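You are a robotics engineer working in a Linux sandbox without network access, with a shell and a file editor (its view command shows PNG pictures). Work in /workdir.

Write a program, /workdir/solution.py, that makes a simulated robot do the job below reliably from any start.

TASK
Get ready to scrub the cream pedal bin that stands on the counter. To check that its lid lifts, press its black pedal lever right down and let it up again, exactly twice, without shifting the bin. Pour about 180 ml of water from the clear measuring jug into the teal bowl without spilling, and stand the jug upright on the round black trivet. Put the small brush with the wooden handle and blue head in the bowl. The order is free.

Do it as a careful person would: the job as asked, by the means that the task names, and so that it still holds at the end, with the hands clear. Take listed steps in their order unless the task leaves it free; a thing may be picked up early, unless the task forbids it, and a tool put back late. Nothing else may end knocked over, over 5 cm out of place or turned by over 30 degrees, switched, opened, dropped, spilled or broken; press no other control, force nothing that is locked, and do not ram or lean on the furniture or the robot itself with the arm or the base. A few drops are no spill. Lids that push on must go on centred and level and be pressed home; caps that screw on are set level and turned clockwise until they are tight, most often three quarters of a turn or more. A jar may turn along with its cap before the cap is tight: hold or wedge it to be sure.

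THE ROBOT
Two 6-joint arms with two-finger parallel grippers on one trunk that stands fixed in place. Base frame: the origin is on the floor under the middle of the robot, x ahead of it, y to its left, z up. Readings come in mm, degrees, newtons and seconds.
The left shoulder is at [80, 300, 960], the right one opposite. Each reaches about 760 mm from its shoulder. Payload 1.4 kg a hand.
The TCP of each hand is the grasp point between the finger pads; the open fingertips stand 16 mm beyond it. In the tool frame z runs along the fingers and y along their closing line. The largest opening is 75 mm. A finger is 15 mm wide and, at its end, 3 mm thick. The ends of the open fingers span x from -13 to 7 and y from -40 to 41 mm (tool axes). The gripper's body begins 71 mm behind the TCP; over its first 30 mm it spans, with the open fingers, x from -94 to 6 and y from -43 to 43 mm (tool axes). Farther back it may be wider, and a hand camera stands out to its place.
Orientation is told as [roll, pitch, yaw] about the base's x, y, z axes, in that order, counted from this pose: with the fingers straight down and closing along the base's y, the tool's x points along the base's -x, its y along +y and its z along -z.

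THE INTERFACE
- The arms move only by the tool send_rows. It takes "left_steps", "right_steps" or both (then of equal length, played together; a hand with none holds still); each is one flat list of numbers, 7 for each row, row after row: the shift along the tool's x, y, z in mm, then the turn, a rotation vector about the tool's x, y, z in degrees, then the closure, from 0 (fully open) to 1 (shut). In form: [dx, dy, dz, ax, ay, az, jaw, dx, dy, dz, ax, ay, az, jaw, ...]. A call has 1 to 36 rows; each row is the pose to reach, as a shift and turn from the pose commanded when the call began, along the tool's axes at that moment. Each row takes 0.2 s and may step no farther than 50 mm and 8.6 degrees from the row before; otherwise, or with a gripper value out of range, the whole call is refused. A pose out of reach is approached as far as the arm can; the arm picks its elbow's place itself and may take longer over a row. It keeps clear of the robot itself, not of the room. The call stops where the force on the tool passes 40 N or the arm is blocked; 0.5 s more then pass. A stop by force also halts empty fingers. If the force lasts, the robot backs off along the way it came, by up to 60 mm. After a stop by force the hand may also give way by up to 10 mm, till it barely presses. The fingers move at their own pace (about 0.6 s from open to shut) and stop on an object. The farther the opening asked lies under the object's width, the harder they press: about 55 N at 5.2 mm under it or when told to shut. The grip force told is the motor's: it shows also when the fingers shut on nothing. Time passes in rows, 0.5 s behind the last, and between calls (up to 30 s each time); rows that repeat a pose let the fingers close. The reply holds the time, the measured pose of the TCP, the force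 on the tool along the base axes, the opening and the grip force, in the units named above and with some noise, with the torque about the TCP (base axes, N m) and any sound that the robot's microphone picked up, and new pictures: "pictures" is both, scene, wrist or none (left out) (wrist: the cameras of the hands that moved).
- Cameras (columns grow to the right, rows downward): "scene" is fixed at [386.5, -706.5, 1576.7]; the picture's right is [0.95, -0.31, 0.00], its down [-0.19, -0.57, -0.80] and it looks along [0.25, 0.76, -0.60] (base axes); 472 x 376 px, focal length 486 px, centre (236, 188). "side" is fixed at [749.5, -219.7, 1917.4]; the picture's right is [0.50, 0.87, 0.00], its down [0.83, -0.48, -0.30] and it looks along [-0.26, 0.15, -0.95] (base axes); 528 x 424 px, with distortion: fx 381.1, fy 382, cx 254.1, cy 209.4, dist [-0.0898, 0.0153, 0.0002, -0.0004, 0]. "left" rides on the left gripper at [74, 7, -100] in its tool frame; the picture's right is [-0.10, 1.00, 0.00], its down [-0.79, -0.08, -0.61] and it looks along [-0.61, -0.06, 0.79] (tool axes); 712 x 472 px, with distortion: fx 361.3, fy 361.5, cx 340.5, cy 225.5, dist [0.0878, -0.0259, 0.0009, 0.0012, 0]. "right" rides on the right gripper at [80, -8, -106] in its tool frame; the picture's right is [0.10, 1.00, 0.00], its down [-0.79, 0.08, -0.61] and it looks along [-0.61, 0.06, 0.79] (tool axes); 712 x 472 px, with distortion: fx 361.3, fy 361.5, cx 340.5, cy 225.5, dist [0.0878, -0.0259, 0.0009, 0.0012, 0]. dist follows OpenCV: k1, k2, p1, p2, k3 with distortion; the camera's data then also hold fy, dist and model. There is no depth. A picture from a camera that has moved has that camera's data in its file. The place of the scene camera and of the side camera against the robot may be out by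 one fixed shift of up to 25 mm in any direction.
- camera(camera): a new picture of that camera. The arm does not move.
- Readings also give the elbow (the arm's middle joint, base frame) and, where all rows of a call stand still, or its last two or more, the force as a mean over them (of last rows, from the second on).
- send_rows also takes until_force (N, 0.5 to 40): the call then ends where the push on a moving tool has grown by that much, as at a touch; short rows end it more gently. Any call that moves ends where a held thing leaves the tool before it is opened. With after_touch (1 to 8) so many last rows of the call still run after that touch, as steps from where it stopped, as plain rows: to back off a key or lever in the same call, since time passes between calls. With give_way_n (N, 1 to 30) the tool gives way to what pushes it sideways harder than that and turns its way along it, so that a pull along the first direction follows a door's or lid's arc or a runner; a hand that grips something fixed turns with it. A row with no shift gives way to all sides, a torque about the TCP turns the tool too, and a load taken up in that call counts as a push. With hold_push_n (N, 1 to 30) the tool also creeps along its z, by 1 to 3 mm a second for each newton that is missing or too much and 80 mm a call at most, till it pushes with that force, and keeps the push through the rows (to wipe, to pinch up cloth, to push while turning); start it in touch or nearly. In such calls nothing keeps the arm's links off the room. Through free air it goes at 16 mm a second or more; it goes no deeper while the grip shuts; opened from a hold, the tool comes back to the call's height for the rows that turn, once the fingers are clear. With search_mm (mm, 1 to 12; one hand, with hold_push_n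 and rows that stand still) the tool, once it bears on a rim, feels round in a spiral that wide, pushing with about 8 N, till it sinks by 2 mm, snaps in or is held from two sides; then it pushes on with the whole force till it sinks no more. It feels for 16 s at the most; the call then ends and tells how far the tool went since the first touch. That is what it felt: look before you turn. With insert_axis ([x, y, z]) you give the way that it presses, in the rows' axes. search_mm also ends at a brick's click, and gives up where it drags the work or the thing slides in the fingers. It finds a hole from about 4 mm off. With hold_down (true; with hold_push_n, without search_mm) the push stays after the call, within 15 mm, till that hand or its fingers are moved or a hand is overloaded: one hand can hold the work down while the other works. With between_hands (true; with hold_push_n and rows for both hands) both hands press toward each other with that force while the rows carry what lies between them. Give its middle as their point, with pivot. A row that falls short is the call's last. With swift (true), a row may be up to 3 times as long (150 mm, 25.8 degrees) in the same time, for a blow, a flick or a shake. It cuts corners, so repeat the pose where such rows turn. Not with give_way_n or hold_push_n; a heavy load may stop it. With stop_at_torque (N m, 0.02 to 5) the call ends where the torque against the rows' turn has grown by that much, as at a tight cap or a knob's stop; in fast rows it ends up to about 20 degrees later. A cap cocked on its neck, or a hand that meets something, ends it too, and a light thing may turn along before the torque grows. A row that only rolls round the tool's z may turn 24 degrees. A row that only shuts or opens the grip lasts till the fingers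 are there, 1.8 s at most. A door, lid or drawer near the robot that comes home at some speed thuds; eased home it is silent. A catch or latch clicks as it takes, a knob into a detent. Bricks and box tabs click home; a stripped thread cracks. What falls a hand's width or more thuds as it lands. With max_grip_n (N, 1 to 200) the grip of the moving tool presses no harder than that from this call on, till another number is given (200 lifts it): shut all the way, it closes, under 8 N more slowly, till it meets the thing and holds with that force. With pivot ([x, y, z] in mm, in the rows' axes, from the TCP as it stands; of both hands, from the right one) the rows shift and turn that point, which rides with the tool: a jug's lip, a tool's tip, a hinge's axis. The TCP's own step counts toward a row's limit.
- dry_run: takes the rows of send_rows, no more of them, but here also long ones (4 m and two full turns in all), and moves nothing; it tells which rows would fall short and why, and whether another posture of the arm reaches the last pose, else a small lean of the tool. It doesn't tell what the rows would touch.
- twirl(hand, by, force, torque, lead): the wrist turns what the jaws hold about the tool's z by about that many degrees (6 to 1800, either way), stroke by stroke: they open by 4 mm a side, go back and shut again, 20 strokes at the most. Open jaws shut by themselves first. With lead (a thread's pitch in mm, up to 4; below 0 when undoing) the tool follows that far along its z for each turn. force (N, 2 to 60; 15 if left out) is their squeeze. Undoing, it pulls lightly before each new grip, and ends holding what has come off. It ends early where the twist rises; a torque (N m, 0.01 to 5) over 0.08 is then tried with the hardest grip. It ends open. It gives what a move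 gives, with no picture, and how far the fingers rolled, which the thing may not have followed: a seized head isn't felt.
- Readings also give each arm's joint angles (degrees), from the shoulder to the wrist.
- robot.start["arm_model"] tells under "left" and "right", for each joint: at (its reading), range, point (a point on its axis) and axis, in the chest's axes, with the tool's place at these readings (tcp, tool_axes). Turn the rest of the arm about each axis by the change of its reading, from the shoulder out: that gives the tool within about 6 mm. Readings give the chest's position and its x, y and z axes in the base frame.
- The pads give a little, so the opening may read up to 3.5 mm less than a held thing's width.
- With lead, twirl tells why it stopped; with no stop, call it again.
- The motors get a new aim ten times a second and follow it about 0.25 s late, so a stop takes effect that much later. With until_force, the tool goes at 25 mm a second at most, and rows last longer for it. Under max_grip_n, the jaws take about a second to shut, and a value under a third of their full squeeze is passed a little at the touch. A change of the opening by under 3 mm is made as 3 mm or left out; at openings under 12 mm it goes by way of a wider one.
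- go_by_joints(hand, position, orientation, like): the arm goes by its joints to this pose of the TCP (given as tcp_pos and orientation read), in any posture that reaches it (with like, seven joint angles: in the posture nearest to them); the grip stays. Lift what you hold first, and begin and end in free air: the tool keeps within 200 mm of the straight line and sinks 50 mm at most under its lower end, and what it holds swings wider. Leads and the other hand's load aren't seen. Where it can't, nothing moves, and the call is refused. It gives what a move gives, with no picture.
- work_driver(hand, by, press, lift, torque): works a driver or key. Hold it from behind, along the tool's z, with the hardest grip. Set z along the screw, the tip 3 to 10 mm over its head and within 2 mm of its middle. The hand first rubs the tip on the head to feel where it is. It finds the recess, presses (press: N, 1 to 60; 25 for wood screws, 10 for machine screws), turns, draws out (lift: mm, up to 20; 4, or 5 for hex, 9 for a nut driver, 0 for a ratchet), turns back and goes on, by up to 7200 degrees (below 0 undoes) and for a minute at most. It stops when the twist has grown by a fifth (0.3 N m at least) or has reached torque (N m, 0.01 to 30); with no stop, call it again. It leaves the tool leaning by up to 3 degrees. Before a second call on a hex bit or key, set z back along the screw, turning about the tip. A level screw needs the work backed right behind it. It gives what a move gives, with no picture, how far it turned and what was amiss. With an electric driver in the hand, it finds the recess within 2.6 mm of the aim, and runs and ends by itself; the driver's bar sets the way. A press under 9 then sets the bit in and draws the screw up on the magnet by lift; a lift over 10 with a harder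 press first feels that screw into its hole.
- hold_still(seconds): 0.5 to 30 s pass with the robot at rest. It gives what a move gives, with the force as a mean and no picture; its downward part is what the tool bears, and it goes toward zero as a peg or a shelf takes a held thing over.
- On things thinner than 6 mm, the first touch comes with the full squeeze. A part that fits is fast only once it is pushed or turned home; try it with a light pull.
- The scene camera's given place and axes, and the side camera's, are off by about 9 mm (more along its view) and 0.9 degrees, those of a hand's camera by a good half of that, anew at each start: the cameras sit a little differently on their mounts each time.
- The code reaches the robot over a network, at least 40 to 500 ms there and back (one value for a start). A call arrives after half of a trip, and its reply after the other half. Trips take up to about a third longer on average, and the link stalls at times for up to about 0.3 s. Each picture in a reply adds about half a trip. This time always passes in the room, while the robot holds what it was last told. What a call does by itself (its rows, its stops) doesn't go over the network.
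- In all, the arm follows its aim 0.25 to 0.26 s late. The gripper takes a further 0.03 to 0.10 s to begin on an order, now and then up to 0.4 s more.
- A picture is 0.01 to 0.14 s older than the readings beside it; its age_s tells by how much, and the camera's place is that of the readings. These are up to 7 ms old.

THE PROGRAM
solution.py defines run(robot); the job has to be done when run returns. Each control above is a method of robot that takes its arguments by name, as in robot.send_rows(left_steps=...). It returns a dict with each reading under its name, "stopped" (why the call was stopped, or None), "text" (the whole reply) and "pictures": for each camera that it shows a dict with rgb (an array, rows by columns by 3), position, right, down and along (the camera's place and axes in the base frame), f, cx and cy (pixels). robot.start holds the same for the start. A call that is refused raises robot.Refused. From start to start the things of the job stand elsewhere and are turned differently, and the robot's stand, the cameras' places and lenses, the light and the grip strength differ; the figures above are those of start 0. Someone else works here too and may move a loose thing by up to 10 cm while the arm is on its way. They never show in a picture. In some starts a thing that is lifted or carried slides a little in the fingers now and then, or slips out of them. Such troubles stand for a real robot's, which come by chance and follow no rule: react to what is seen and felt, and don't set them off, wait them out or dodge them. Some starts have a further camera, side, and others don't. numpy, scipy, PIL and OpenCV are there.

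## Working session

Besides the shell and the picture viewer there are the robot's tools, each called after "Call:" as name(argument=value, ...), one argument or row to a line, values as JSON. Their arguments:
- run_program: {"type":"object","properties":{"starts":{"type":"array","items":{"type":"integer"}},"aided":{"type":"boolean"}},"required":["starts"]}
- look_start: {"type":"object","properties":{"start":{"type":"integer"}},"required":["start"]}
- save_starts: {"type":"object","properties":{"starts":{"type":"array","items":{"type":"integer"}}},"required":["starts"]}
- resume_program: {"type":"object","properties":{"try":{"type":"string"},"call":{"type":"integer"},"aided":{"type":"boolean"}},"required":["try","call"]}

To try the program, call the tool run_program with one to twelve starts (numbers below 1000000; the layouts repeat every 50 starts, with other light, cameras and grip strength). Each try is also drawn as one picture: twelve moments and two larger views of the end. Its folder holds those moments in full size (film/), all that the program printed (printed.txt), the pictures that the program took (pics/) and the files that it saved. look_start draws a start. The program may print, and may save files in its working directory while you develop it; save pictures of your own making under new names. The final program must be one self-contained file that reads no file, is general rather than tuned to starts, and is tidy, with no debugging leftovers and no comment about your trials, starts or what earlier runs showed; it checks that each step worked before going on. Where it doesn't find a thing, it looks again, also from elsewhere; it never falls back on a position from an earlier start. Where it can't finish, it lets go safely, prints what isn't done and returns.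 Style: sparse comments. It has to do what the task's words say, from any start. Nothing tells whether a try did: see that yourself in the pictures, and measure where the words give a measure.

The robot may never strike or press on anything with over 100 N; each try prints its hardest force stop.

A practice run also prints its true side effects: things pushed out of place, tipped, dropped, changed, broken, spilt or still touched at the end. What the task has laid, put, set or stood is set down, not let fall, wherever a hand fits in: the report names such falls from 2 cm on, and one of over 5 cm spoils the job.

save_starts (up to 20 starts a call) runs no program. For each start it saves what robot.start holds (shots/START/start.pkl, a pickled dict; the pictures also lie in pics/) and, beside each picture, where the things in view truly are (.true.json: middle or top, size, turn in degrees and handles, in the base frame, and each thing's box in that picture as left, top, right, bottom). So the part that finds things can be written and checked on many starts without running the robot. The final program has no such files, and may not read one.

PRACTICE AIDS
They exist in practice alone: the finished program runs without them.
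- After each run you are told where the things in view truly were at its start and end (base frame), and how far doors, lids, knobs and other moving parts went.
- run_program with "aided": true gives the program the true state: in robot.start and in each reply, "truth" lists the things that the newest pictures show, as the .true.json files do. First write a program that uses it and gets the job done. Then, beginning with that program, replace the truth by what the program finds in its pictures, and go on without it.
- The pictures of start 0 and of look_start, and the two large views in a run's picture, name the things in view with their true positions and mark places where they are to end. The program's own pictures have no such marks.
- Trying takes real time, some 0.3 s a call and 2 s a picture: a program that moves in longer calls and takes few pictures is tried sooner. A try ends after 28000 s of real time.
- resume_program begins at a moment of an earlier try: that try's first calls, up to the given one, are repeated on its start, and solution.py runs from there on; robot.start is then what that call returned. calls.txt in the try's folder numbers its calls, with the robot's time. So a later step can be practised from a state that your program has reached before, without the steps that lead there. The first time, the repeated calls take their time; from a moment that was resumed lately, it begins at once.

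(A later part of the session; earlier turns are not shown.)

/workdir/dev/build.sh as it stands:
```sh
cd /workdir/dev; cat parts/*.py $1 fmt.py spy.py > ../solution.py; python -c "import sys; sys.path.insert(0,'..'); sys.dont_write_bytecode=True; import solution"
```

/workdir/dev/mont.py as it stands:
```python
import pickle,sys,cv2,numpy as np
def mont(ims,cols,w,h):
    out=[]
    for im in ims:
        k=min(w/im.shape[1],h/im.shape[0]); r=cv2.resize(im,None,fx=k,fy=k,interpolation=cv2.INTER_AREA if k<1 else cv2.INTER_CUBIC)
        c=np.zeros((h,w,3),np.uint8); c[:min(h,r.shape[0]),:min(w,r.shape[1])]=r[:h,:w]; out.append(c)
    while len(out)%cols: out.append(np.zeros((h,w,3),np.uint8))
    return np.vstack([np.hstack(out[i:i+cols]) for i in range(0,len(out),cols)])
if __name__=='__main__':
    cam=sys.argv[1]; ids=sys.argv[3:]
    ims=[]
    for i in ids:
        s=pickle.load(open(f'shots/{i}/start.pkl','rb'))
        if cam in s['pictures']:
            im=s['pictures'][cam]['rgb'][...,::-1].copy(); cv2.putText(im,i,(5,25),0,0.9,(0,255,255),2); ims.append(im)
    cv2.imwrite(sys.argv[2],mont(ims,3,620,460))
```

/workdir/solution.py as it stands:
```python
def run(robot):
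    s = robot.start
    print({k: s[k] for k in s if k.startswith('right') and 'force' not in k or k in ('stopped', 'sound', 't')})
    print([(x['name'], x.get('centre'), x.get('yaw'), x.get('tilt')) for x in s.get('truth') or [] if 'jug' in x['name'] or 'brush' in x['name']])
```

Call:
resume_program(
  try="045_start33",
  call=181,
  aided=true,
)

```text
start 33: the program ran to its end; ended at 296 s after 0 calls; force stops 0; side effects: water jug tipped; spilled 33 ml or g; water jug was dropped, not set down; something was spilt; picture: runs/046_start33/film.png
truly, at the start (base frame, mm): pedal middle [520.0, 300.0, 954.0], turned to -0.0 degrees (shut 0.0, open 6.0); measuring jug middle [696.0, -131.0, 987.0], turned 87.0 degrees; teal bowl middle [580.0, 80.0, 949.0], turned -90.0 degrees; trivet top [511.0, -261.0, 933.0], turned -1.0 degrees; pastry brush middle [500.0, 2.0, 921.0], turned 0.0 degrees; trivet middle [511.0, -261.0, 924.0], turned -1.0 degrees; mushroom gills middle [513.0, -484.0, 940.0], turned -90.0 degrees; mushroom gills middle [521.0, -474.0, 940.0], turned -90.0 degrees; mushroom gills middle [512.0, -506.0, 940.0], turned -90.0 degrees; mushroom gills middle [540.0, -471.0, 940.0], turned -90.0 degrees; mushroom gills middle [516.0, -522.0, 940.0], turned -90.0 degrees; mushroom gills middle [559.0, -474.0, 940.0], turned -90.0 degrees; portobello mushroom middle [540.0, -500.0, 933.0], turned -90.0 degrees; mushroom stem middle [540.0, -500.0, 951.0], turned -90.0 degrees; mushroom gills middle [528.0, -528.0, 940.0], turned -90.0 degrees; mushroom gills middle [567.0, -484.0, 940.0], turned -90.0 degrees
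truly, at the end (base frame, mm): pedal middle [520.0, 300.0, 954.0], turned to -0.0 degrees (shut 0.0, open 6.0); measuring jug middle [394.0, 162.0, 80.0], turned -149.0 degrees; teal bowl middle [580.0, 80.0, 949.0], turned -90.0 degrees; trivet top [511.0, -261.0, 933.0], turned -1.0 degrees; pastry brush middle [500.0, 3.0, 921.0], turned 0.0 degrees; pedal bin middle [670.0, 300.0, 1087.0], turned -90.0 degrees; pedal bin lid middle [669.0, 300.0, 1278.0], turned to -0.0 degrees (shut 0.0, open 94.0); trivet middle [511.0, -261.0, 924.0], turned -1.0 degrees; top kitchen unit drawer middle [738.0, 294.0, 790.0], slid to 0.0 (shut 0.0, open 635.0)
truly, parts that move: pedal turns from 0 (shut) to 6 (open) degrees: -0 at the start, -0 to 6.5 on the way, -0 at the end; pedal bin lid turns from 0 (shut) to 94 (open) degrees: -0 at the start, -0 to -0 on the way, -0 at the end; top kitchen unit drawer slides from 0 (shut) to 635 (open) mm: 0 at the start, 0 to 0 on the way, 0 at the end; second kitchen unit drawer slides from 0 (shut) to 635 (open) mm: 0 at the start, 0 to 0 on the way, 0 at the end
{'stopped': 'stopped in row 17 (right hand): the held thing left the tool; the commanded pose is now the measured one', 't': 296.4, 'right_tcp_pos': [333.4, 15.0, 1101.0], 'right_orientation': [-22.6, -75.3, 79.6], 'right_torque': [0.01, -0.01, -0.01], 'right_width': 0.0, 'right_joint angles': [45.9, -16.9, 0.0, 123.5, -2.8, 79.9, -8.2], 'right_elbow': [20.0, -341.1, 1213.2], "right joints allow a turn about the tool's z of": [120.0, -110.0]}
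[('measuring jug', [396.0, 162.0, 80.0], -155.0, 34), ('pastry brush', [500.0, 3.0, 921.0], 0.0, 0)]
```

Call:
resume_program(
  try="045_start33",
  call=180,
  aided=true,
)

```text
start 33: the program ran to its end; ended at 292 s after 0 calls; force stops 0; side effects: water jug is still touched; picture: runs/047_start33/film.png
truly, at the start (base frame, mm): pedal middle [520.0, 300.0, 954.0], turned to -0.0 degrees (shut 0.0, open 6.0); measuring jug middle [696.0, -131.0, 987.0], turned 87.0 degrees; teal bowl middle [580.0, 80.0, 949.0], turned -90.0 degrees; trivet top [511.0, -261.0, 933.0], turned -1.0 degrees; pastry brush middle [500.0, 2.0, 921.0], turned 0.0 degrees; trivet middle [511.0, -261.0, 924.0], turned -1.0 degrees; mushroom gills middle [513.0, -484.0, 940.0], turned -90.0 degrees; mushroom gills middle [521.0, -474.0, 940.0], turned -90.0 degrees; mushroom gills middle [512.0, -506.0, 940.0], turned -90.0 degrees; mushroom gills middle [540.0, -471.0, 940.0], turned -90.0 degrees; mushroom gills middle [516.0, -522.0, 940.0], turned -90.0 degrees; mushroom gills middle [559.0, -474.0, 940.0], turned -90.0 degrees; portobello mushroom middle [540.0, -500.0, 933.0], turned -90.0 degrees; mushroom stem middle [540.0, -500.0, 951.0], turned -90.0 degrees; mushroom gills middle [528.0, -528.0, 940.0], turned -90.0 degrees; mushroom gills middle [567.0, -484.0, 940.0], turned -90.0 degrees
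truly, at the end (base frame, mm): pedal middle [520.0, 300.0, 954.0], turned to -0.0 degrees (shut 0.0, open 6.0); measuring jug middle [422.0, 168.0, 1022.0], turned 152.0 degrees; teal bowl middle [580.0, 80.0, 949.0], turned -90.0 degrees; trivet top [511.0, -261.0, 933.0], turned -1.0 degrees; pastry brush middle [500.0, 2.0, 921.0], turned 0.0 degrees; pedal bin middle [670.0, 300.0, 1087.0], turned -90.0 degrees; pedal bin lid middle [669.0, 300.0, 1278.0], turned to -0.0 degrees (shut 0.0, open 94.0); top kitchen unit drawer middle [738.0, 294.0, 790.0], slid to 0.0 (shut 0.0, open 635.0)
truly, parts that move: pedal turns from 0 (shut) to 6 (open) degrees: -0 at the start, -0 to 6.5 on the way, -0 at the end; pedal bin lid turns from 0 (shut) to 94 (open) degrees: -0 at the start, -0 to -0 on the way, -0 at the end; top kitchen unit drawer slides from 0 (shut) to 635 (open) mm: 0 at the start, 0 to 0 on the way, 0 at the end; second kitchen unit drawer slides from 0 (shut) to 635 (open) mm: 0 at the start, 0 to 0 on the way, 0 at the end
{'stopped': None, 't': 292.1, 'right_tcp_pos': [332.9, 193.3, 1055.1], 'right_orientation': [-10.3, -73.2, 71.9], 'right_torque': [0.01, 0.25, 0.02], 'right_width': 7.8, 'right_joint angles': [61.3, 17.2, 0.0, 97.2, -7.9, 90.2, -3.0], 'right_elbow': [107.0, -214.1, 1212.2], "right joints allow a turn about the tool's z of": [120.0, -110.0]}
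[('measuring jug', [422.0, 168.0, 1022.0], 152.0, 2), ('pastry brush', [500.0, 2.0, 921.0], 0.0, 0)]
```

```bash
cd /workdir; ls runs/047_start33/pics runs/047_start33/film runs/046_start33/film; python - <<'E'
import cv2,sys,glob
sys.path.insert(0,'dev')
from mont import mont
ims=[cv2.imread(f'runs/045_start33/pics/{n}.png')[::-1,::-1] for n in ('077_right','094_right','146_right','174_right')]
ims+= [cv2.imread(p)[::-1,::-1] for p in glob.glob('runs/047_start33/pics/*right.png')]
ims+= [cv2.imread(sorted(glob.glob('runs/046_start33/film/*'))[-1])]
cv2.imwrite('view/a.png',mont(ims,3,640,424))
E
```

```text
runs/046_start33/film:
00_0s.png
01_19s.png
02_33s.png
03_80s.png
04_97s.png
05_123s.png
06_148s.png
07_177s.png
08_197s.png
09_232s.png
10_258s.png
11_296s.png

runs/047_start33/film:
00_0s.png
01_19s.png
02_33s.png
03_80s.png
04_97s.png
05_123s.png
06_148s.png
07_177s.png
08_197s.png
09_232s.png
10_258s.png
11_292s.pngls: cannot access 'runs/047_start33/pics': No such file or directory
```

View /workdir/view/a.png

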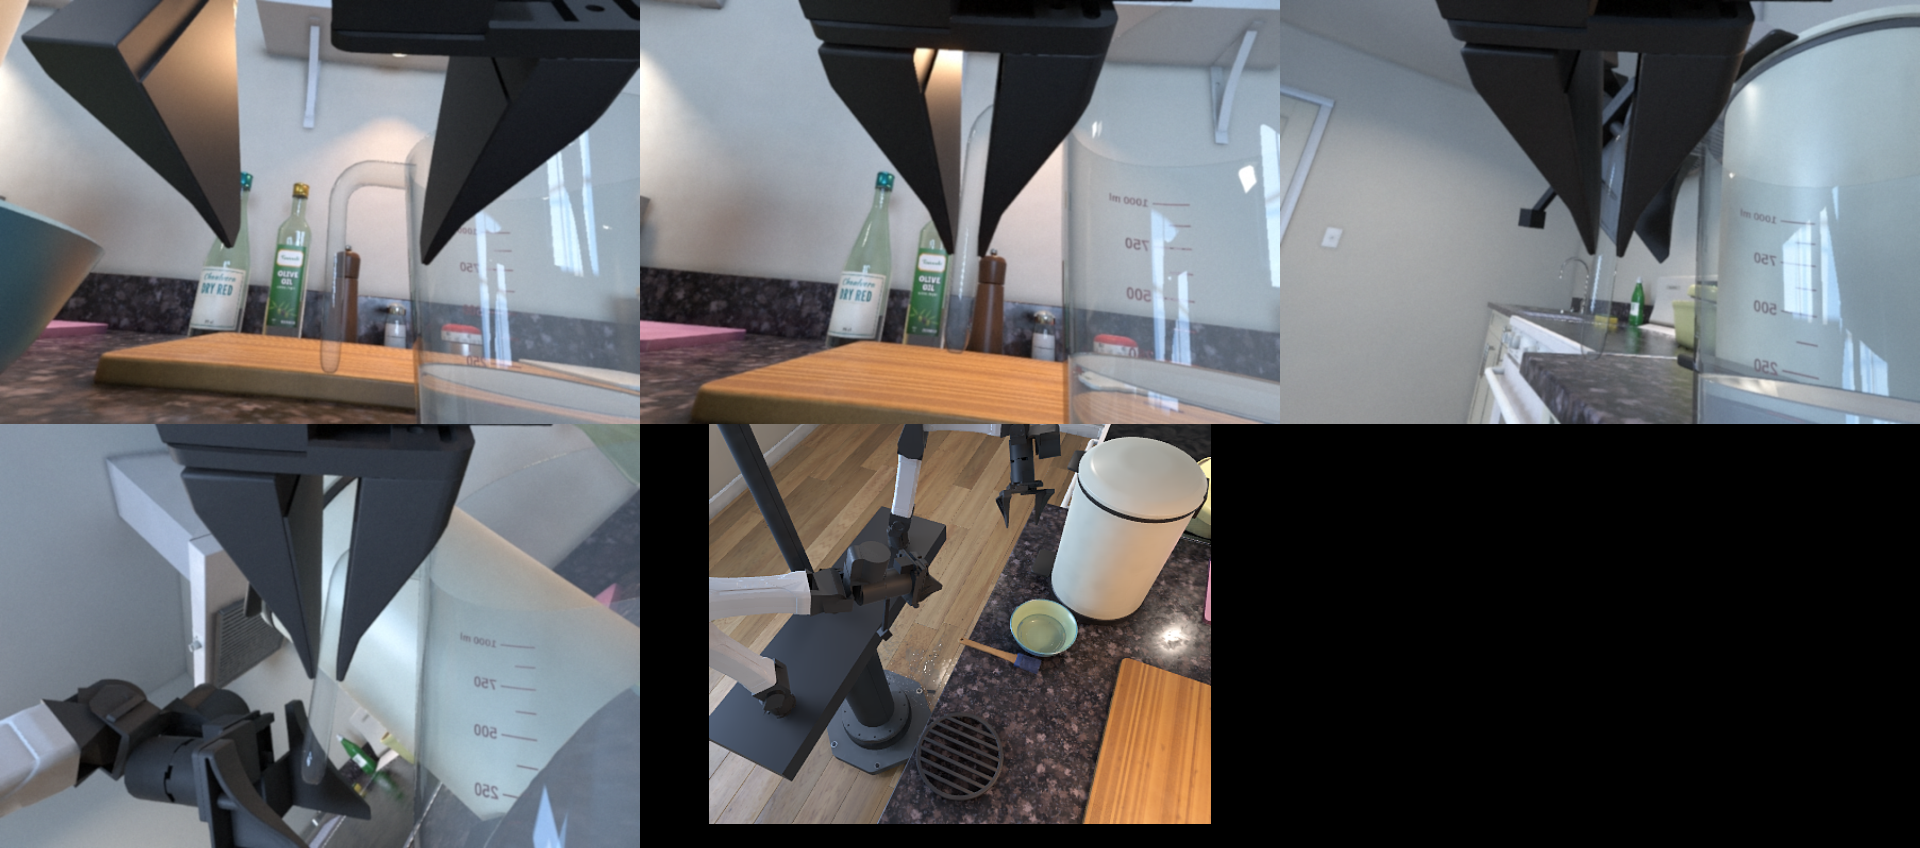

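```bash
cd /workdir; cp dev/final_045.py solution.py; tail -75 runs/045_start30/calls.txt | tr '\n' ';'; ls runs/045_start30/pics/*.png | tail -12; python - <<'E'
import cv2,sys,glob
sys.path.insert(0,'dev')
from mont import mont
P=sorted(glob.glob('runs/045_start30/pics/*.png'))[-6:]
ims=[cv2.imread(p)[::-1,::-1] for p in P]
cv2.imwrite('view/a.png',mont(ims,3,640,424))
E
```

```text
149 325.8 s camera;150 328.8 s send_rows;151 328.9 s camera;152 336.4 s send_rows;153 337.5 s send_rows;154 337.6 s camera;155 341.9 s send_rows;156 342.9 s send_rows;157 343.1 s camera;158 347.3 s send_rows;159 349.0 s send_rows;160 350.7 s send_rows;161 352.8 s send_rows;162 357.4 s send_rows;163 357.6 s camera;164 359.6 s send_rows;165 362.8 s send_rows;166 363.0 s camera;167 365.1 s send_rows;168 365.3 s camera;169 367.5 s send_rows;170 368.9 s send_rows;171 369.1 s camera;172 372.0 s send_rows;173 372.1 s camera;174 376.8 s send_rows;175 378.2 s send_rows;176 380.1 s send_rows;177 380.3 s camera;178 382.6 s send_rows;179 382.7 s camera;180 386.7 s send_rows;181 388.2 s send_rows;182 389.7 s send_rows;183 389.9 s camera;184 392.0 s send_rows;185 392.2 s camera;186 396.0 s send_rows;187 397.5 s send_rows;188 397.7 s camera;189 400.5 s send_rows;190 400.6 s camera;191 404.6 s send_rows;192 406.1 s send_rows;193 407.6 s send_rows;194 407.7 s camera;195 409.7 s send_rows;196 409.9 s camera;197 413.2 s send_rows;198 414.6 s send_rows;199 420.0 s send_rows;200 420.2 s camera;201 422.2 s send_rows;202 423.3 s send_rows;203 424.3 s send_rows;204 425.4 s send_rows;205 426.5 s send_rows;206 427.6 s send_rows;207 428.6 s send_rows;208 429.5 s go_by_joints;209 431.6 s send_rows;210 432.6 s send_rows;211 433.7 s send_rows;212 434.8 s send_rows;213 435.9 s send_rows;214 436.9 s send_rows;215 438.0 s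 send_rows;216 439.1 s send_rows;217 440.0 s go_by_joints;218 445.8 s send_rows;219 447.9 s send_rows;220 450.0 s send_rows;221 452.6 s send_rows;222 456.1 s send_rows;223 460.4 s send_rows;runs/045_start30/pics/197_right.png
runs/045_start30/pics/200_left.png
runs/045_start30/pics/202_left.png
runs/045_start30/pics/207_left.png
runs/045_start30/pics/209_left.png
runs/045_start30/pics/213_left.png
runs/045_start30/pics/215_left.png
runs/045_start30/pics/219_left.png
runs/045_start30/pics/221_left.png
runs/045_start30/pics/225_left.png
runs/045_start30/pics/227_left.png
runs/045_start30/pics/232_right.png
```

View /workdir/view/a.png

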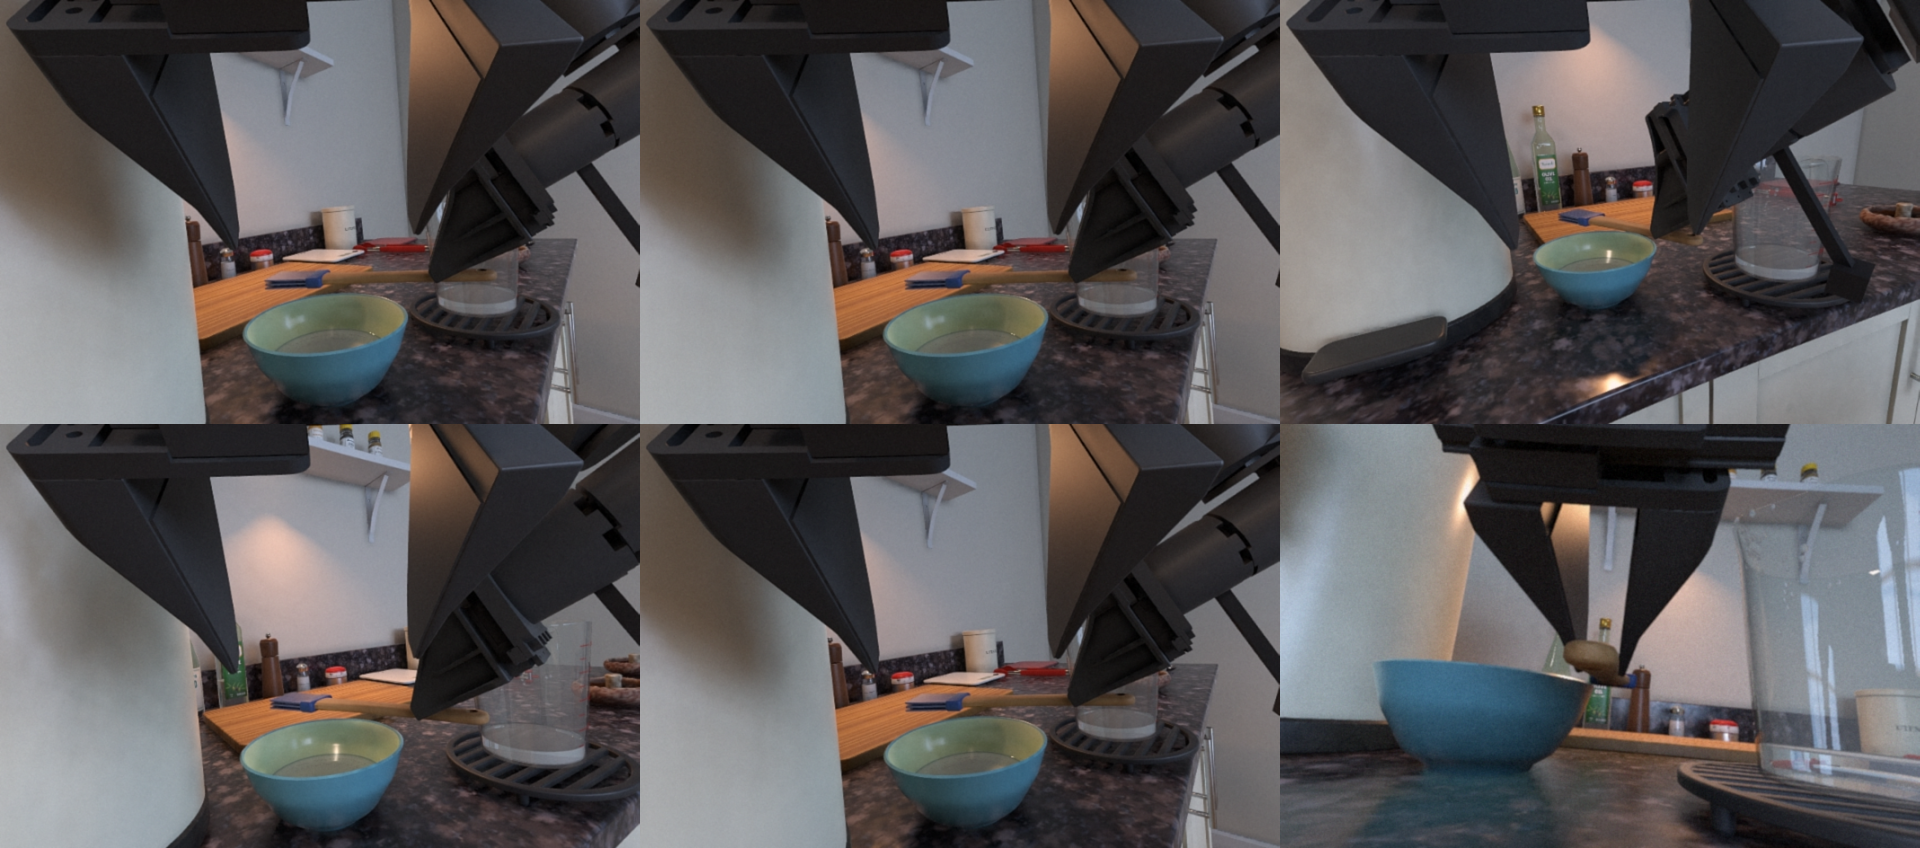

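```bash
cd /workdir; sh dev/build.sh; cat dev/ed.py; cat dev/s.py; cat dev/mock3.py; cat dev/mock.py
```

```text
class F:
    def __init__(s,n):
        import glob; s.p=glob.glob(f'/workdir/dev/parts/{n}_*.py')[0]; s.s=open(s.p).read()
    def r(s,a,b):
        assert s.s.count(a)==1,(s.s.count(a),a); s.s=s.s.replace(a,b); open(s.p,'w').write(s.s); return s
    def span(s,a,b,new):
        assert s.s.count(a)==1,(s.s.count(a),a); i=s.s.index(a); j=s.s.index(b,i+1) if b else len(s.s); s.s=s.s[:i]+new+s.s[j:]; open(s.p,'w').write(s.s); return s
import re,sys,glob,os
for d in sorted(sum((glob.glob('/workdir/runs/'+a+'*') for a in sys.argv[1:]),[])):
    N=open(d+'/notes.txt').read(); S={}
    for m in re.finditer(r'^\S+ (survey|find|confirm|hold) (\w+) <.*?> (\S+)',N,re.M): S.setdefault(m[1][0]+m[2],[]).append(float(m[3]))
    w=re.findall(r'\d water (\w)\w+ (\S+) \S+ (\S+)',N)
    print('==',os.path.basename(d),' '.join(f'{a}{float(b):.0f}({c[1:]})' for a,b,c in w),'tilts',*[f'{a}/{b}' for a,b in re.findall(r'tilt jug <.*? t(\S+)>.*?(?:TRUE<.* t(\d+)>)? *$',N,re.M)],'bear',*[f'{float(z):.0f}' for z in re.findall(r'bear .*?\] \[\S+ \S+ (\S+)\]',N)],'low:',*[f'{k}{min(v)}' for k,v in S.items() if min(v)<.29],*re.findall(r'cpu.*',N))
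    L=N.splitlines()
    for i,l in enumerate(L):
        if re.search('TROUBLE|STOPPED|REFUSED|SOUND',l): print('    ',l[:140])
        if 'SLID' in l: print('     SLID',re.sub(r'<.*?> ','',L[i-1],count=1)[:130])
    print(open(d+'/printed.txt').read()[-600:],end='')
import sys
A=sys.argv; sys.argv=['x']; __name__='m'
exec(open('/workdir/dev/mock.py').read())
C=dict(jug=Jug,bowl=Bowl,trivet=Trivet,brush=Brush,bin=Bin)
sol=lambda k,T:np.array([(*carry(T,(x,y,0))[:2],rad) for x,y,rad,h in C[k].solids])
bad=0
for seed in eval(A[1]):
    r=np.random.default_rng(seed); n=int(r.integers(30)); world(n,0); name=A[2]; b=W['bowl'][:3,3]
    oth=np.concatenate([sol(k,W[k])*(vec(1,1,.7) if {k,name}=={'bowl','brush'} else 1) for k in C if k!=name])
    for i in range(9999):
        a=r.uniform(0,360); d=r.uniform(40,100)*vec(cos(a),sin(a),0); T=pose(d)@W[name]; s=sol(name,T)
        if (cdist(s[:,:2],oth[:,:2])-s[:,2:]-oth[:,2]).min()>0 and (s[:,0]-s[:,2]).min()>b[0]-(200 if name=='brush' else 180) and (s[:,0]+s[:,2]).max()<b[0]+185: W[name]=T; break
    TRACE.clear(); out=[]; _print=print; print=lambda *a:a[0].startswith('The bowl') or out.append(a[0])
    try: run(MockRobot(n))
    except Exception: out.append(traceback.format_exc()[-600:])
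    print=_print
    tr={l for l in TRACE if l.startswith('TROUBLE')}; bad+=bool(out)
    if out or tr or len(A)>3: print(seed,n,b[:2].astype(int),d[:2].astype(int),*sorted({l[5:48] for l in TRACE if l.startswith('take_'+name)}),*(out[:1] or tr),flush=True)
print('bad',bad)
exec(open("/workdir/dev/lib.py").read())
import traceback
W={}; TRACE=[]
class MockRobot:
    class Refused(Exception): pass
    def __init__(s,n): s.start=pickle.load(open(f'/workdir/shots/{n}/start.pkl','rb'))
    def send_rows(s,**k):
        (n,rows),=k.items(); r=np.array(rows).reshape(-1,7); assert len(r)<=36 and 0<=r[0,6]<=1
        P=np.r_[np.eye(4)[None],pose(r[:,:3],r[:,3:6])]; D=inv(P[:-1])@P[1:]; assert norm(D[:,:3,3],axis=1).max()<50 and norm(turn_of(D),axis=1).max()<8.6
        W['rows']+=len(r); return dict(stopped=None,mock=1,text='')
    def go_by_joints(s,**k): return dict(stopped=None,mock=1,text='')
    hold_still=go_by_joints
_read=Arm.read
def read(self,reply):
    if 'mock' not in reply: return _read(self,reply)
    m=self.aim-self.offset; self.reading=forward(BASES[self.hand],m-droop(m)); self.width=self.opening
    if self.opening==0 and W.get('taking'): self.width=W['taking'].widths[0]+4
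Arm.read=read
_take=Job.take
def take(self,arm,thing,*a): W['taking']=thing; _take(self,arm,thing,*a)
Job.take=take
_put=Job.put
def put(self,arm,T): W[arm.held.name]=T; _put(self,arm,T)
Job.put=put
def look(self,arm,anchored=True):
    v=View.__new__(View); v.T=arm.T@arm.mount; return v
Scene.look=look
Thing.search=lambda s,*a,**k:(W[s.name],.4)
Thing.refine=lambda s,v,T,*a,**k:((T if a else W[s.name]),.4)
Thing.evidence=lambda s,v,T,*a,**k:-norm((T-W[s.name])[...,:3,3],axis=-1)[...,None]*np.ones(2)
Job.check_hold=lambda s,*a:False
Jug.water=lambda s,*a:250.
def bw(s,*a): return W['levels'].pop(0) if W['levels'] else 180.
Bowl.water=bw
def survey(self):
    for arm in self.arms:
        p,yaw,lean,roll=SURVEY[0]; arm.move(pose((-10,0,max(0,COUNTER+55-arm.T[2,3])))@arm.T,tool(p*vec(1,arm.side,1),yaw,lean,roll))
        v=View(self.robot.start['pictures'][arm.hand]); v.joints,v.width=arm.joints,75; arm.adopt(v); arm.blank=v
    for t in self.things: t.T=W[t.name]
    self.edge=W["bin"][0,3]-255-25
Scene.survey=survey
def note(*a): TRACE.append(' '.join(map(fmt,a)))
def pedal(a): return ''
def world(n,seed):
    t=start_truth(n); W.clear(); W.update(rows=0,levels=[130.] if seed>9 else [],jug=standing(*t['jug']),bowl=standing(*t['bowl']),trivet=standing(*t['trivet']),bin=standing(*t['bin']),brush=standing(*t['brush'])@pose(74*X))
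    if not seed: return ''
    if seed>=100:
        W['levels']=[]; d=pose(vec(seed//1000*10,seed%1000-500,0)-vec(*t['bowl'],0))
        for k in('jug','bowl','trivet','brush','bin'): W[k]=d@W[k]
        return ''
    r=np.random.default_rng(seed*100+n); C=dict(jug=Jug,bowl=Bowl,trivet=Trivet,brush=Brush,bin=Bin); name=['jug','bowl','trivet','brush'][seed%4]
    sol=lambda k,T:np.array([(*carry(T,(x,y,0))[:2],rad) for x,y,rad,h in C[k].solids])
    oth=np.concatenate([sol(k,W[k]) for k in C if k!=name])
    for i in range(999):
        a=r.uniform(0,360); d=r.uniform(40,100)*vec(cos(a),sin(a),0); T=pose(d)@W[name]; s=sol(name,T)
        if (cdist(s[:,:2],oth[:,:2])-s[:,2:]-oth[:,2]).min()>0 and (s[:,0]-s[:,2]).min()>t['bowl'][0]-(200 if name=='brush' else 180) and (s[:,0]+s[:,2]).max()<t['bowl'][0]+185: W[name]=T; return f'{name}{d[:2].round()}'
    return 'none'
if __name__=='__main__':
  for seed in eval(sys.argv[2]):
    for n in eval(sys.argv[1]):
        try: w=world(n,seed)
        except KeyError: continue
        TRACE.clear(); t=time.time(); out=[]; _print=print; print=lambda *a:a[0].startswith('The bowl') or out.append(a[0])
        try: run(MockRobot(n))
        except Exception: out.append(traceback.format_exc()[-600:])
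        print=_print
        tr=[l for l in TRACE if l.startswith('TROUBLE')]; shown=min([float(l.split()[3]) for l in TRACE if l.startswith('look_at')]); rt=max(int(l.split()[2]) for l in TRACE if l.startswith('route'))
        if out or tr or len(sys.argv)>3: print(n,seed,w,sorted({l[:42] for l in TRACE if l.startswith(('take_','lay '))}),{l.split()[-1] for l in TRACE if l.startswith(('pour ','stand '))},'%.0fs'%(time.time()-t),W['rows'],'shown',shown,'route',rt,sorted(set(tr)),[o for o in out if 'Not done' not in o])
        if sys.argv[-1]=='v': print('\n'.join(TRACE))
```

Call:
run_program(
  starts=[30,80],
  aided=true,
)

```text
start 30: the program ran to its end; ended at 477 s after 233 calls; force stops 0; side effects: none; picture: runs/048_start30/film.png
truly, at the start (base frame, mm): pedal middle [620.0, 200.0, 954.0], turned to -0.0 degrees (shut 0.0, open 6.0); measuring jug middle [780.0, -215.0, 987.0], turned -90.0 degrees; teal bowl middle [680.0, -20.0, 949.0], turned -90.0 degrees; trivet top [599.0, -243.0, 933.0], turned 88.0 degrees; pastry brush middle [600.0, -98.0, 921.0], turned 0.0 degrees; trivet middle [599.0, -243.0, 924.0], turned 88.0 degrees; front right burner knob middle [624.0, 570.0, 848.0], turned to 0.0 degrees (shut 0.0, open 190.0); mushroom gills middle [621.0, -574.0, 940.0], turned -90.0 degrees; mushroom gills middle [613.0, -584.0, 940.0], turned -90.0 degrees; mushroom gills middle [640.0, -571.0, 940.0], turned -90.0 degrees; mushroom gills middle [612.0, -606.0, 940.0], turned -90.0 degrees; mushroom gills middle [659.0, -574.0, 940.0], turned -90.0 degrees; portobello mushroom middle [640.0, -600.0, 933.0], turned -90.0 degrees; mushroom stem middle [640.0, -600.0, 951.0], turned -90.0 degrees; mushroom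 gills middle [616.0, -622.0, 940.0], turned -90.0 degrees; mushroom gills middle [667.0, -584.0, 940.0], turned -90.0 degrees
truly, at the end (base frame, mm): pedal middle [620.0, 200.0, 954.0], turned to -0.0 degrees (shut 0.0, open 6.0); measuring jug middle [605.0, -260.0, 1005.0], turned -79.0 degrees; teal bowl middle [680.0, -20.0, 949.0], turned -90.0 degrees; trivet top [599.0, -243.0, 933.0], turned 88.0 degrees; pastry brush middle [574.0, -103.0, 920.0], turned -16.0 degrees; mushroom gills middle [613.0, -584.0, 940.0], turned -90.0 degrees; mushroom gills middle [612.0, -606.0, 940.0], turned -90.0 degrees; mushroom gills middle [621.0, -574.0, 940.0], turned -90.0 degrees; mushroom gills middle [616.0, -622.0, 940.0], turned -90.0 degrees; mushroom gills middle [640.0, -571.0, 940.0], turned -90.0 degrees; trivet middle [599.0, -243.0, 924.0], turned 88.0 degrees; mushroom stem middle [640.0, -600.0, 951.0], turned -90.0 degrees; portobello mushroom middle [640.0, -600.0, 933.0], turned -90.0 degrees; mushroom gills middle [628.0, -628.0, 940.0], turned -90.0 degrees; mushroom gills middle [659.0, -574.0, 940.0], turned -90.0 degrees
truly, parts that move: pedal turns from 0 (shut) to 6 (open) degrees: -0 at the start, -0 to 6.5 on the way, -0 at the end; front right burner knob turns from 0 (shut) to 190 (open) degrees: 0 at the start, 0 to 0 on the way, 0 at the end; left pot cupboard door turns from 0 (shut) to 108 (open) degrees: 0 at the start, 0 to 0 on the way, 0 at the end; pedal bin lid turns from 0 (shut) to 94 (open) degrees: -0 at the start, -0 to -0 on the way, -0 at the end; top kitchen unit drawer slides from 0 (shut) to 635 (open) mm: 0 at the start, 0 to 0 on the way, 0 at the end; second kitchen unit drawer slides from 0 (shut) to 635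 (open) mm: 0 at the start, 0 to 0 on the way, 0 at the end
The bowl holds about 184 ml.
Not done: putting the brush in the bowl (the bowl is out of reach)

start 80: the program ran to its end; ended at 451 s after 190 calls; force stops 0; side effects: none; picture: runs/048_start80/film.png
truly, at the start (base frame, mm): pedal middle [620.0, 200.0, 954.0], turned to -0.0 degrees (shut 0.0, open 6.0); measuring jug middle [780.0, -215.0, 987.0], turned -90.0 degrees; teal bowl middle [680.0, -20.0, 949.0], turned -90.0 degrees; trivet top [599.0, -243.0, 933.0], turned 88.0 degrees; pastry brush middle [600.0, -98.0, 921.0], turned 0.0 degrees; trivet middle [599.0, -243.0, 924.0], turned 88.0 degrees; mushroom gills middle [621.0, -574.0, 940.0], turned -90.0 degrees; mushroom gills middle [613.0, -584.0, 940.0], turned -90.0 degrees; mushroom gills middle [640.0, -571.0, 940.0], turned -90.0 degrees; mushroom gills middle [612.0, -606.0, 940.0], turned -90.0 degrees; mushroom gills middle [659.0, -574.0, 940.0], turned -90.0 degrees; portobello mushroom middle [640.0, -600.0, 933.0], turned -90.0 degrees; mushroom stem middle [640.0, -600.0, 951.0], turned -90.0 degrees; mushroom gills middle [616.0, -622.0, 940.0], turned -90.0 degrees; mushroom gills middle [667.0, -584.0, 940.0], turned -90.0 degrees; pedal bin middle [770.0, 200.0, 1087.0], turned -90.0 degrees
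truly, at the end (base frame, mm): pedal middle [620.0, 200.0, 954.0], turned to -0.0 degrees (shut 0.0, open 6.0); measuring jug middle [612.0, -269.0, 1005.0], turned -81.0 degrees; teal bowl middle [680.0, -20.0, 949.0], turned -90.0 degrees; trivet top [599.0, -243.0, 933.0], turned 88.0 degrees; pastry brush middle [638.0, -37.0, 977.0], turned 21.0 degrees; mushroom gills middle [613.0, -584.0, 940.0], turned -90.0 degrees; mushroom gills middle [612.0, -606.0, 940.0], turned -90.0 degrees; mushroom gills middle [621.0, -574.0, 940.0], turned -90.0 degrees; mushroom gills middle [616.0, -622.0, 940.0], turned -90.0 degrees; mushroom gills middle [640.0, -571.0, 940.0], turned -90.0 degrees; trivet middle [599.0, -243.0, 924.0], turned 88.0 degrees; mushroom stem middle [640.0, -600.0, 951.0], turned -90.0 degrees; portobello mushroom middle [640.0, -600.0, 933.0], turned -90.0 degrees; mushroom gills middle [628.0, -628.0, 940.0], turned -90.0 degrees; mushroom gills middle [659.0, -574.0, 940.0], turned -90.0 degrees
truly, parts that move: pedal turns from 0 (shut) to 6 (open) degrees: -0 at the start, -0 to 6.5 on the way, -0 at the end; left pot cupboard door turns from 0 (shut) to 108 (open) degrees: 0 at the start, 0 to 0 on the way, 0 at the end; pedal bin lid turns from 0 (shut) to 94 (open) degrees: -0 at the start, -0 to -0 on the way, -0 at the end; top kitchen unit drawer slides from 0 (shut) to 635 (open) mm: 0 at the start, 0 to 0 on the way, 0 at the end; second kitchen unit drawer slides from 0 (shut) to 635 (open) mm: 0 at the start, 0 to 0 on the way, 0 at the end
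The bowl holds about 162 ml.
```

```bash
cd /workdir; python dev/s.py 048; for s in 30 80; do echo == $s; grep -v -E 'relocate|route|look_at' runs/048_start$s/notes.txt | sed -n '/STEP pouring/,$p' | cut -c1-170 | head -62; done
```

```text
== 048_start30 j282(.32) j104(.33) b184(.46) tilts 70.9/71 71.8/72 72.6/73 bear -2 -29 4 -1 -29 8 low: cbrush0.28 hbrush0.23 cpu 120 time 477.0 
     166/39 STOPPED stopped in row 11 (right hand): the held thing left the tool; the commanded pose is now the measured one 
     167/39 TROUBLE stopped in row 11 (right hand): the held thing left the tool; the commanded pose is now the measured one 
     SLID 195/48 hold brush 0.23 0.17 [11.3 -0.80 -3.2] [-1.2 -4.4 -1.9] TRUE<638 -129 995 y-16 t1>
     195/48 TROUBLE the bowl is out of reach 
     201/50 TROUBLE the bowl is out of reach 
     207/52 TROUBLE the bowl is out of reach 
     213/54 TROUBLE the bowl is out of reach 
     219/56 TROUBLE the bowl is out of reach 
The bowl holds about 184 ml.
Not done: putting the brush in the bowl (the bowl is out of reach)
== 048_start80 j258(.29) j93(.34) b162(.47) tilts 72.8/73 74.1/74 bear -2 -30 4 -1 -29 6 low: hjug0.27 cbrush0.28 hbrush0.23 cpu 107 time 451.3 
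The bowl holds about 162 ml.
== 30
46/13 STEP pouring 180 ml into the bowl 
50/15 find bowl <678.8 -26.9 915.6 y-0.0 t0.0> 0.29 [0.34 0.24 0.26 0.32] TRUE<680 -20 949 y-90 t0>
54/17 find jug <775.4 -204.3 915.0 y88.4 t0.0> 0.46 [0.41 -0.00 0.69 0.23 0.03 1.6 0.28] TRUE<780 -198 915 y90 t0>
54/17 water jug 282.0 39.9 0.32 0.15 11.4 
54/17 take_jug right 68.0 -1.0 17.3 
54/17 take_jug right 78.0 -1.0 4.6 
58/18 confirm jug <783.1 -202.2 913.5 y88.4 t0.0> 0.38 8.1 [0.33 0.18 0.07 0.38 0.08 1.3 0.32] TRUE<780 -198 915 y90 t0>
58/18 approach jug <782.6 -202.4 913.4 y88.4 t0.0> TRUE<780 -198 915 y90 t0>
62/19 confirm jug <779.9 -202.9 913.1 y88.9 t0.0> 0.41 3.2 [0.35 0.19 0.44 0.40 -0.01 1.4 0.08] TRUE<780 -198 915 y90 t0>
62/19 approach jug <779.4 -203.7 913.0 y88.5 t0.0> TRUE<780 -198 915 y90 t0>
67/19 gripped jug 9.7 <-95.7 9.0 75.2 y87.7 t112.5> TRUE<780 -198 916 y90 t0>
79/20 hold jug <760.6 -208.4 947.3 y91.1 t2.5> 0.31 0.31 [0.23 1.2 1.7] [1.1 0.04 -1.3] TRUE<765 -201 947 y91 t2>
79/20 pour <-0.0 -0.0 0.0 y100.0 t0.0> 21.1 
81/21 confirm bowl <679.9 -27.5 914.2 y0.0 t0.0> 0.36 1.9 [0.44 0.41 0.26 0.32] TRUE<680 -20 949 y-90 t0>
88/22 hold jug <707.6 -193.1 949.6 y98.5 t1.7> 0.34 0.34 [0.69 0.86 0.75] [0.69 -0.59 -1.2] TRUE<711 -189 948 y98 t1>
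91/23 confirm bowl <680.4 -28.1 913.6 y0.0 t0.0> 0.36 0.96 [0.44 0.41 0.25 0.32] TRUE<680 -20 949 y-90 t0>
110/24 hold jug <709.8 -201.2 1003.1 y98.9 t51.1> 0.30 0.30 [1.1 -0.07 1.6] [1.0 0.01 -0.55] TRUE<703 -154 1061 y-84 t51>
113/25 confirm bowl <679.5 -27.3 914.4 y-0.0 t0.0> 0.36 0.55 [0.43 0.44 0.26 0.32] TRUE<680 -20 949 y-90 t0>
116/25 tilt jug <708.6 -198.6 1021.4 y102.9 t70.9> <710.0 -198.3 1027.1 y100.0 t70.4> 160.8 121.1 TRUE<699 -133 1062 y-85 t71>
118/25 tilt jug <708.8 -196.7 1025.8 y102.1 t71.8> <709.9 -197.5 1030.4 y100.0 t72.0> 171.9 110.1 TRUE<699 -131 1065 y-86 t72>
120/25 tilt jug <710.4 -197.2 1030.5 y100.4 t72.6> <709.8 -197.1 1031.7 y100.0 t72.6> 182.6 99.4 TRUE<700 -131 1069 y-88 t73>
123/25 STEP standing the jug on the trivet 
123/25 stand <9.0 0.0 933.0 y100.0 t0.0> 50.0 
125/26 hold jug <602.4 -250.1 962.1 y99.8 t0.9> 0.31 0.31 [-0.44 1.3 -0.82] [0.17 0.64 0.11] TRUE<602 -245 960 y100 t0>
131/28 find trivet <593.3 -247.3 916.7 y-86.7 t0.0> 0.43 [1.2 -0.23 0.58 0.86 -0.20] TRUE<599 -243 924 y88 t0>
132/29 hold jug <602.5 -248.1 966.0 y100.4 t0.3> 0.33 0.33 [-0.22 1.5 -2.6] [-0.06 -0.40 0.23] TRUE<603 -245 964 y101 t1>
137/29 put jug <602.3 -247.3 933.0 y100.0 t0.0> <602.9 -246.9 935.7 y100.0 t0.6> TRUE<601 -245 934 y101 t1>
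144/31 find jug <597.7 -248.5 935.4 y99.7 t0.0> 0.41 [0.24 0.16 0.63 0.15 0.04 1.6 0.12] TRUE<602 -244 933 y101 t0>
144/31 water jug 103.7 16.1 0.33 0.14 2.1 
144/31 left in jug 103.7 99.4 
144/31 STEP getting the bowl's level to 180 ml 
148/33 find bowl <677.1 -23.6 917.1 y-0.0 t0.0> 0.34 [0.37 0.38 0.28 0.33] TRUE<680 -20 949 y-90 t0>
148/33 water bowl 184.5 29.6 0.46 0.13 1.1 
148/33 STEP putting the brush in the bowl 
150/35 find bowl <677.7 -24.1 917.0 y-0.0 t0.0> 0.35 [0.37 0.42 0.28 0.33] TRUE<680 -20 949 y-90 t0>
154/37 find brush <670.1 -101.0 915.7 y-0.7 t0.0> 0.43 [0.31 0.35 0.55 0.50] TRUE<674 -98 916 y0 t0>
154/37 in bowl brush <670.1 -101.0 915.7 y-0.7 t0.0> [-182.6 -74.9 10.8] TRUE<674 -98 916 y0 t0>
154/37 take_brush right 45 41.1 -135.0 60.0 0.00 
158/38 confirm brush <672.6 -100.1 914.3 y-0.5 t0.0> 0.36 3.1 [0.18 0.36 0.52 0.38] TRUE<674 -98 916 y0 t0>
158/38 approach brush <671.5 -100.1 914.5 y-0.5 t0.0> TRUE<674 -98 916 y0 t0>
161/39 confirm brush <676.7 -102.8 913.7 y-2.7 t0.0> 0.28 6.7 [0.18 0.32 0.28 0.35] TRUE<674 -98 916 y0 t0>
161/39 approach brush <685.7 -102.8 913.7 y-2.6 t0.0> TRUE<674 -98 916 y0 t0>
165/39 gripped brush 15.9 <-144.7 -0.7 14.7 y179.5 t119.1> TRUE<674 -99 916 y-1 t0>
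166/39 STOPPED stopped in row 11 (right hand): the held thing left the tool; the commanded pose is now the measured one 
167/39 TROUBLE stopped in row 11 (right hand): the held thing left the tool; the commanded pose is now the measured one 
170/39 STEP putting the brush in the bowl 
174/41 find bowl <677.0 -23.9 917.3 y-0.0 t0.0> 0.34 [0.38 0.36 0.29 0.33] TRUE<680 -20 949 y-90 t0>
178/43 find brush <647.9 -128.5 917.4 y-14.1 t0.0> 0.41 [0.32 0.35 0.49 0.47] TRUE<654 -125 914 y-14 t0>
182/45 find brush <648.9 -128.6 916.9 y-14.3 t0.0> 0.39 [0.28 0.35 0.50 0.45] TRUE<654 -125 914 y-14 t0>
182/45 in bowl brush <648.9 -128.6 916.9 y-14.3 t0.0> [-197.6 -61.4 11.6] TRUE<654 -125 914 y-14 t0>
182/45 take_brush right 45 42.3 -135.0 60.0 -0.00 
186/46 confirm brush <648.2 -125.5 915.6 y-14.1 t0.0> 0.34 3.5 [0.15 0.36 0.49 0.36] TRUE<654 -125 914 y-14 t0>
186/46 approach brush <651.3 -126.3 914.7 y-14.2 t0.0> TRUE<654 -125 914 y-14 t0>
189/47 confirm brush <654.6 -131.6 914.2 y-16.2 t0.0> 0.29 6.7 [0.17 0.30 0.31 0.37] TRUE<654 -125 914 y-14 t0>
189/47 approach brush <658.6 -132.6 914.1 y-16.5 t0.0> TRUE<654 -125 914 y-14 t0>
193/47 gripped brush 15.9 <-145.5 2.2 15.2 y179.1 t119.5> TRUE<654 -126 916 y-16 t0>
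194/47 lift 14.0 
195/48 hold brush <652.1 -140.3 1003.4 y-18.1 t3.6> 0.23 0.17 [11.3 -0.80 -3.2] [-1.2 -4.4 -1.9] TRUE<638 -129 995 y-16 t1>
195/48 SLID 
195/48 lay -40 -36.0 
195/48 TROUBLE the bowl is out of reach 
197/48 STEP putting the brush in the bowl 
== 80
50/13 STEP pouring 180 ml into the bowl 
54/15 find bowl <676.9 -28.2 916.7 y0.0 t0.0> 0.30 [0.34 0.26 0.27 0.32] TRUE<680 -20 949 y-90 t0>
58/17 find jug <776.6 -205.3 914.1 y88.5 t0.0> 0.44 [0.37 0.13 0.67 0.31 0.02 1.6 0.01] TRUE<780 -198 915 y90 t0>
58/17 water jug 258.2 37.0 0.29 0.18 11.8 
58/17 take_jug right 68.0 -1.0 16.0 
58/17 take_jug right 78.0 -1.0 3.4 
63/18 confirm jug <781.6 -204.2 914.5 y88.4 t0.0> 0.37 5.2 [0.35 0.20 0.00 0.38 -0.02 1.4 0.31] TRUE<780 -198 915 y90 t0>
63/18 approach jug <777.2 -205.7 914.1 y88.8 t0.0> TRUE<780 -198 915 y90 t0>
67/19 confirm jug <779.3 -205.1 915.2 y88.3 t0.0> 0.38 2.8 [0.38 0.17 0.36 0.42 -0.03 1.4 -0.07] TRUE<780 -198 915 y90 t0>
67/19 approach jug <778.5 -205.5 914.7 y88.4 t0.0> TRUE<780 -198 915 y90 t0>
78/19 gripped jug 9.6 <-95.5 8.9 80.4 y88.1 t111.9> TRUE<780 -200 916 y90 t1>
88/20 hold jug <762.2 -209.4 950.8 y90.3 t2.0> 0.27 0.27 [0.04 0.16 3.0] [0.51 -0.04 -1.5] TRUE<766 -202 948 y90 t2>
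88/20 pour <-0.0 -0.0 0.0 y100.0 t0.0> 21.8 
90/21 confirm bowl <677.7 -28.5 915.2 y0.0 t0.0> 0.37 1.7 [0.48 0.41 0.26 0.31] TRUE<680 -20 949 y-90 t0>
97/22 hold jug <708.5 -194.2 950.7 y98.0 t1.2> 0.33 0.33 [0.15 0.38 1.9] [-0.22 -0.84 -1.7] TRUE<711 -191 947 y98 t1>
99/23 confirm bowl <678.4 -29.1 914.9 y-0.0 t0.0> 0.37 0.97 [0.48 0.42 0.26 0.31] TRUE<680 -20 949 y-90 t0>
118/24 hold jug <709.7 -200.2 1005.0 y98.3 t51.3> 0.29 0.29 [0.19 -0.16 2.2] [-0.30 -0.69 -1.2] TRUE<702 -152 1061 y-83 t52>
119/25 confirm bowl <678.9 -29.2 914.8 y0.0 t0.0> 0.37 1.4 [0.48 0.42 0.27 0.31] TRUE<680 -20 949 y-90 t0>
122/25 tilt jug <705.3 -198.7 1027.0 y103.6 t72.8> <707.7 -198.3 1032.2 y100.0 t72.3> 160.4 97.8 TRUE<697 -130 1063 y-85 t73>
124/25 tilt jug <707.9 -195.7 1035.4 y100.4 t74.1> <707.5 -197.1 1036.3 y100.0 t74.3> 174.3 83.9 TRUE<699 -127 1071 y-89 t74>
127/25 STEP standing the jug on the trivet 
127/25 stand <9.0 0.0 933.0 y100.0 t0.0> 50.0 
129/26 hold jug <604.2 -249.2 968.7 y98.3 t0.9> 0.33 0.33 [-0.29 0.31 3.2] [0.27 0.04 -1.2] TRUE<607 -246 966 y98 t1>
134/28 find trivet <598.3 -255.1 915.0 y101.9 t0.0> 0.40 [0.92 -0.20 0.61 0.56 0.10] TRUE<599 -243 924 y88 t0>
135/29 hold jug <603.2 -248.0 968.5 y99.5 t0.8> 0.31 0.31 [-0.02 0.13 1.2] [0.50 -0.64 -0.49] TRUE<606 -246 967 y99 t0>
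138/29 put jug <607.3 -255.1 933.0 y100.0 t0.0> <606.5 -256.5 932.1 y100.2 t0.1> TRUE<609 -253 934 y99 t0>
145/31 find jug <606.4 -257.6 933.9 y97.7 t0.0> 0.42 [0.28 0.13 0.58 0.09 0.13 1.5 0.17] TRUE<609 -253 933 y99 t0>
145/31 water jug 92.6 14.6 0.34 0.14 2.1 
145/31 left in jug 92.6 83.9 
145/31 STEP getting the bowl's level to 180 ml 
149/33 find bowl <677.6 -26.6 916.7 y-0.0 t0.0> 0.35 [0.38 0.41 0.28 0.33] TRUE<680 -20 949 y-90 t0>
149/33 water bowl 161.8 27.7 0.47 0.14 1.1 
149/33 STEP putting the brush in the bowl 
151/35 find bowl <677.4 -26.7 916.7 y-0.0 t0.0> 0.35 [0.37 0.42 0.28 0.33] TRUE<680 -20 949 y-90 t0>
155/37 find brush <671.2 -103.2 915.0 y-0.8 t0.0> 0.43 [0.31 0.35 0.56 0.52] TRUE<674 -98 916 y0 t0>
155/37 in bowl brush <671.2 -103.2 915.0 y-0.8 t0.0> [13.8 -76.8 10.2] TRUE<674 -98 916 y0 t0>
155/37 take_brush right 45 40.3 -135.0 60.0 0.00 
163/38 confirm brush <675.4 -103.2 914.8 y-1.0 t0.0> 0.41 4.3 [0.22 0.35 0.52 0.53] TRUE<674 -98 916 y0 t0>
163/38 approach brush <672.5 -103.3 915.3 y-1.0 t0.0> TRUE<674 -98 916 y0 t0>
168/39 confirm brush <673.4 -103.5 914.5 y-1.0 t0.0> 0.28 1.2 [0.26 0.33 0.24 0.30] TRUE<674 -98 916 y0 t0>
168/39 approach brush <677.1 -103.3 914.3 y-1.0 t0.0> TRUE<674 -98 916 y0 t0>
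173/39 gripped brush 16.2 <-143.8 -0.4 15.0 y179.5 t119.1> TRUE<674 -98 916 y1 t0>
174/39 lift 14.0 
175/40 hold brush <662.1 -135.6 991.8 y-13.8 t0.4> 0.23 0.20 [7.3 0.08 -5.6] [0.32 -2.0 0.50] TRUE<653 -131 991 y-13 t2>
175/40 lay 20 21.1 
178/41 hold brush <695.8 -18.2 1005.4 y21.2 t0.2> 0.24 0.20 [-3.1 -0.05 -6.6] [0.38 -0.32 1.6] TRUE<695 -15 1011 y21 t1>
179/42 confirm bowl <680.7 -24.8 915.6 y-0.0 t0.0> 0.37 4.0 [0.30 0.50 0.34 0.34] TRUE<680 -20 949 y-90 t0>
181/42 put brush <700.9 -17.4 947.9 y20.0 t19.3> <702.6 -17.1 948.4 y19.8 t18.8> TRUE<703 -12 948 y21 t19>
188/44 find brush <698.7 -19.4 946.5 y20.1 t20.0> 0.33 [0.16 0.34 0.44 0.38] TRUE<703 -12 946 y21 t20>
188/44 in bowl brush <698.7 -19.4 946.5 y20.1 t20.0> [39.4 13.6 35.4] TRUE<703 -12 946 y21 t20>
188/44 STEP clearing the hands 
190/44 cpu 107 time 451.3 
```

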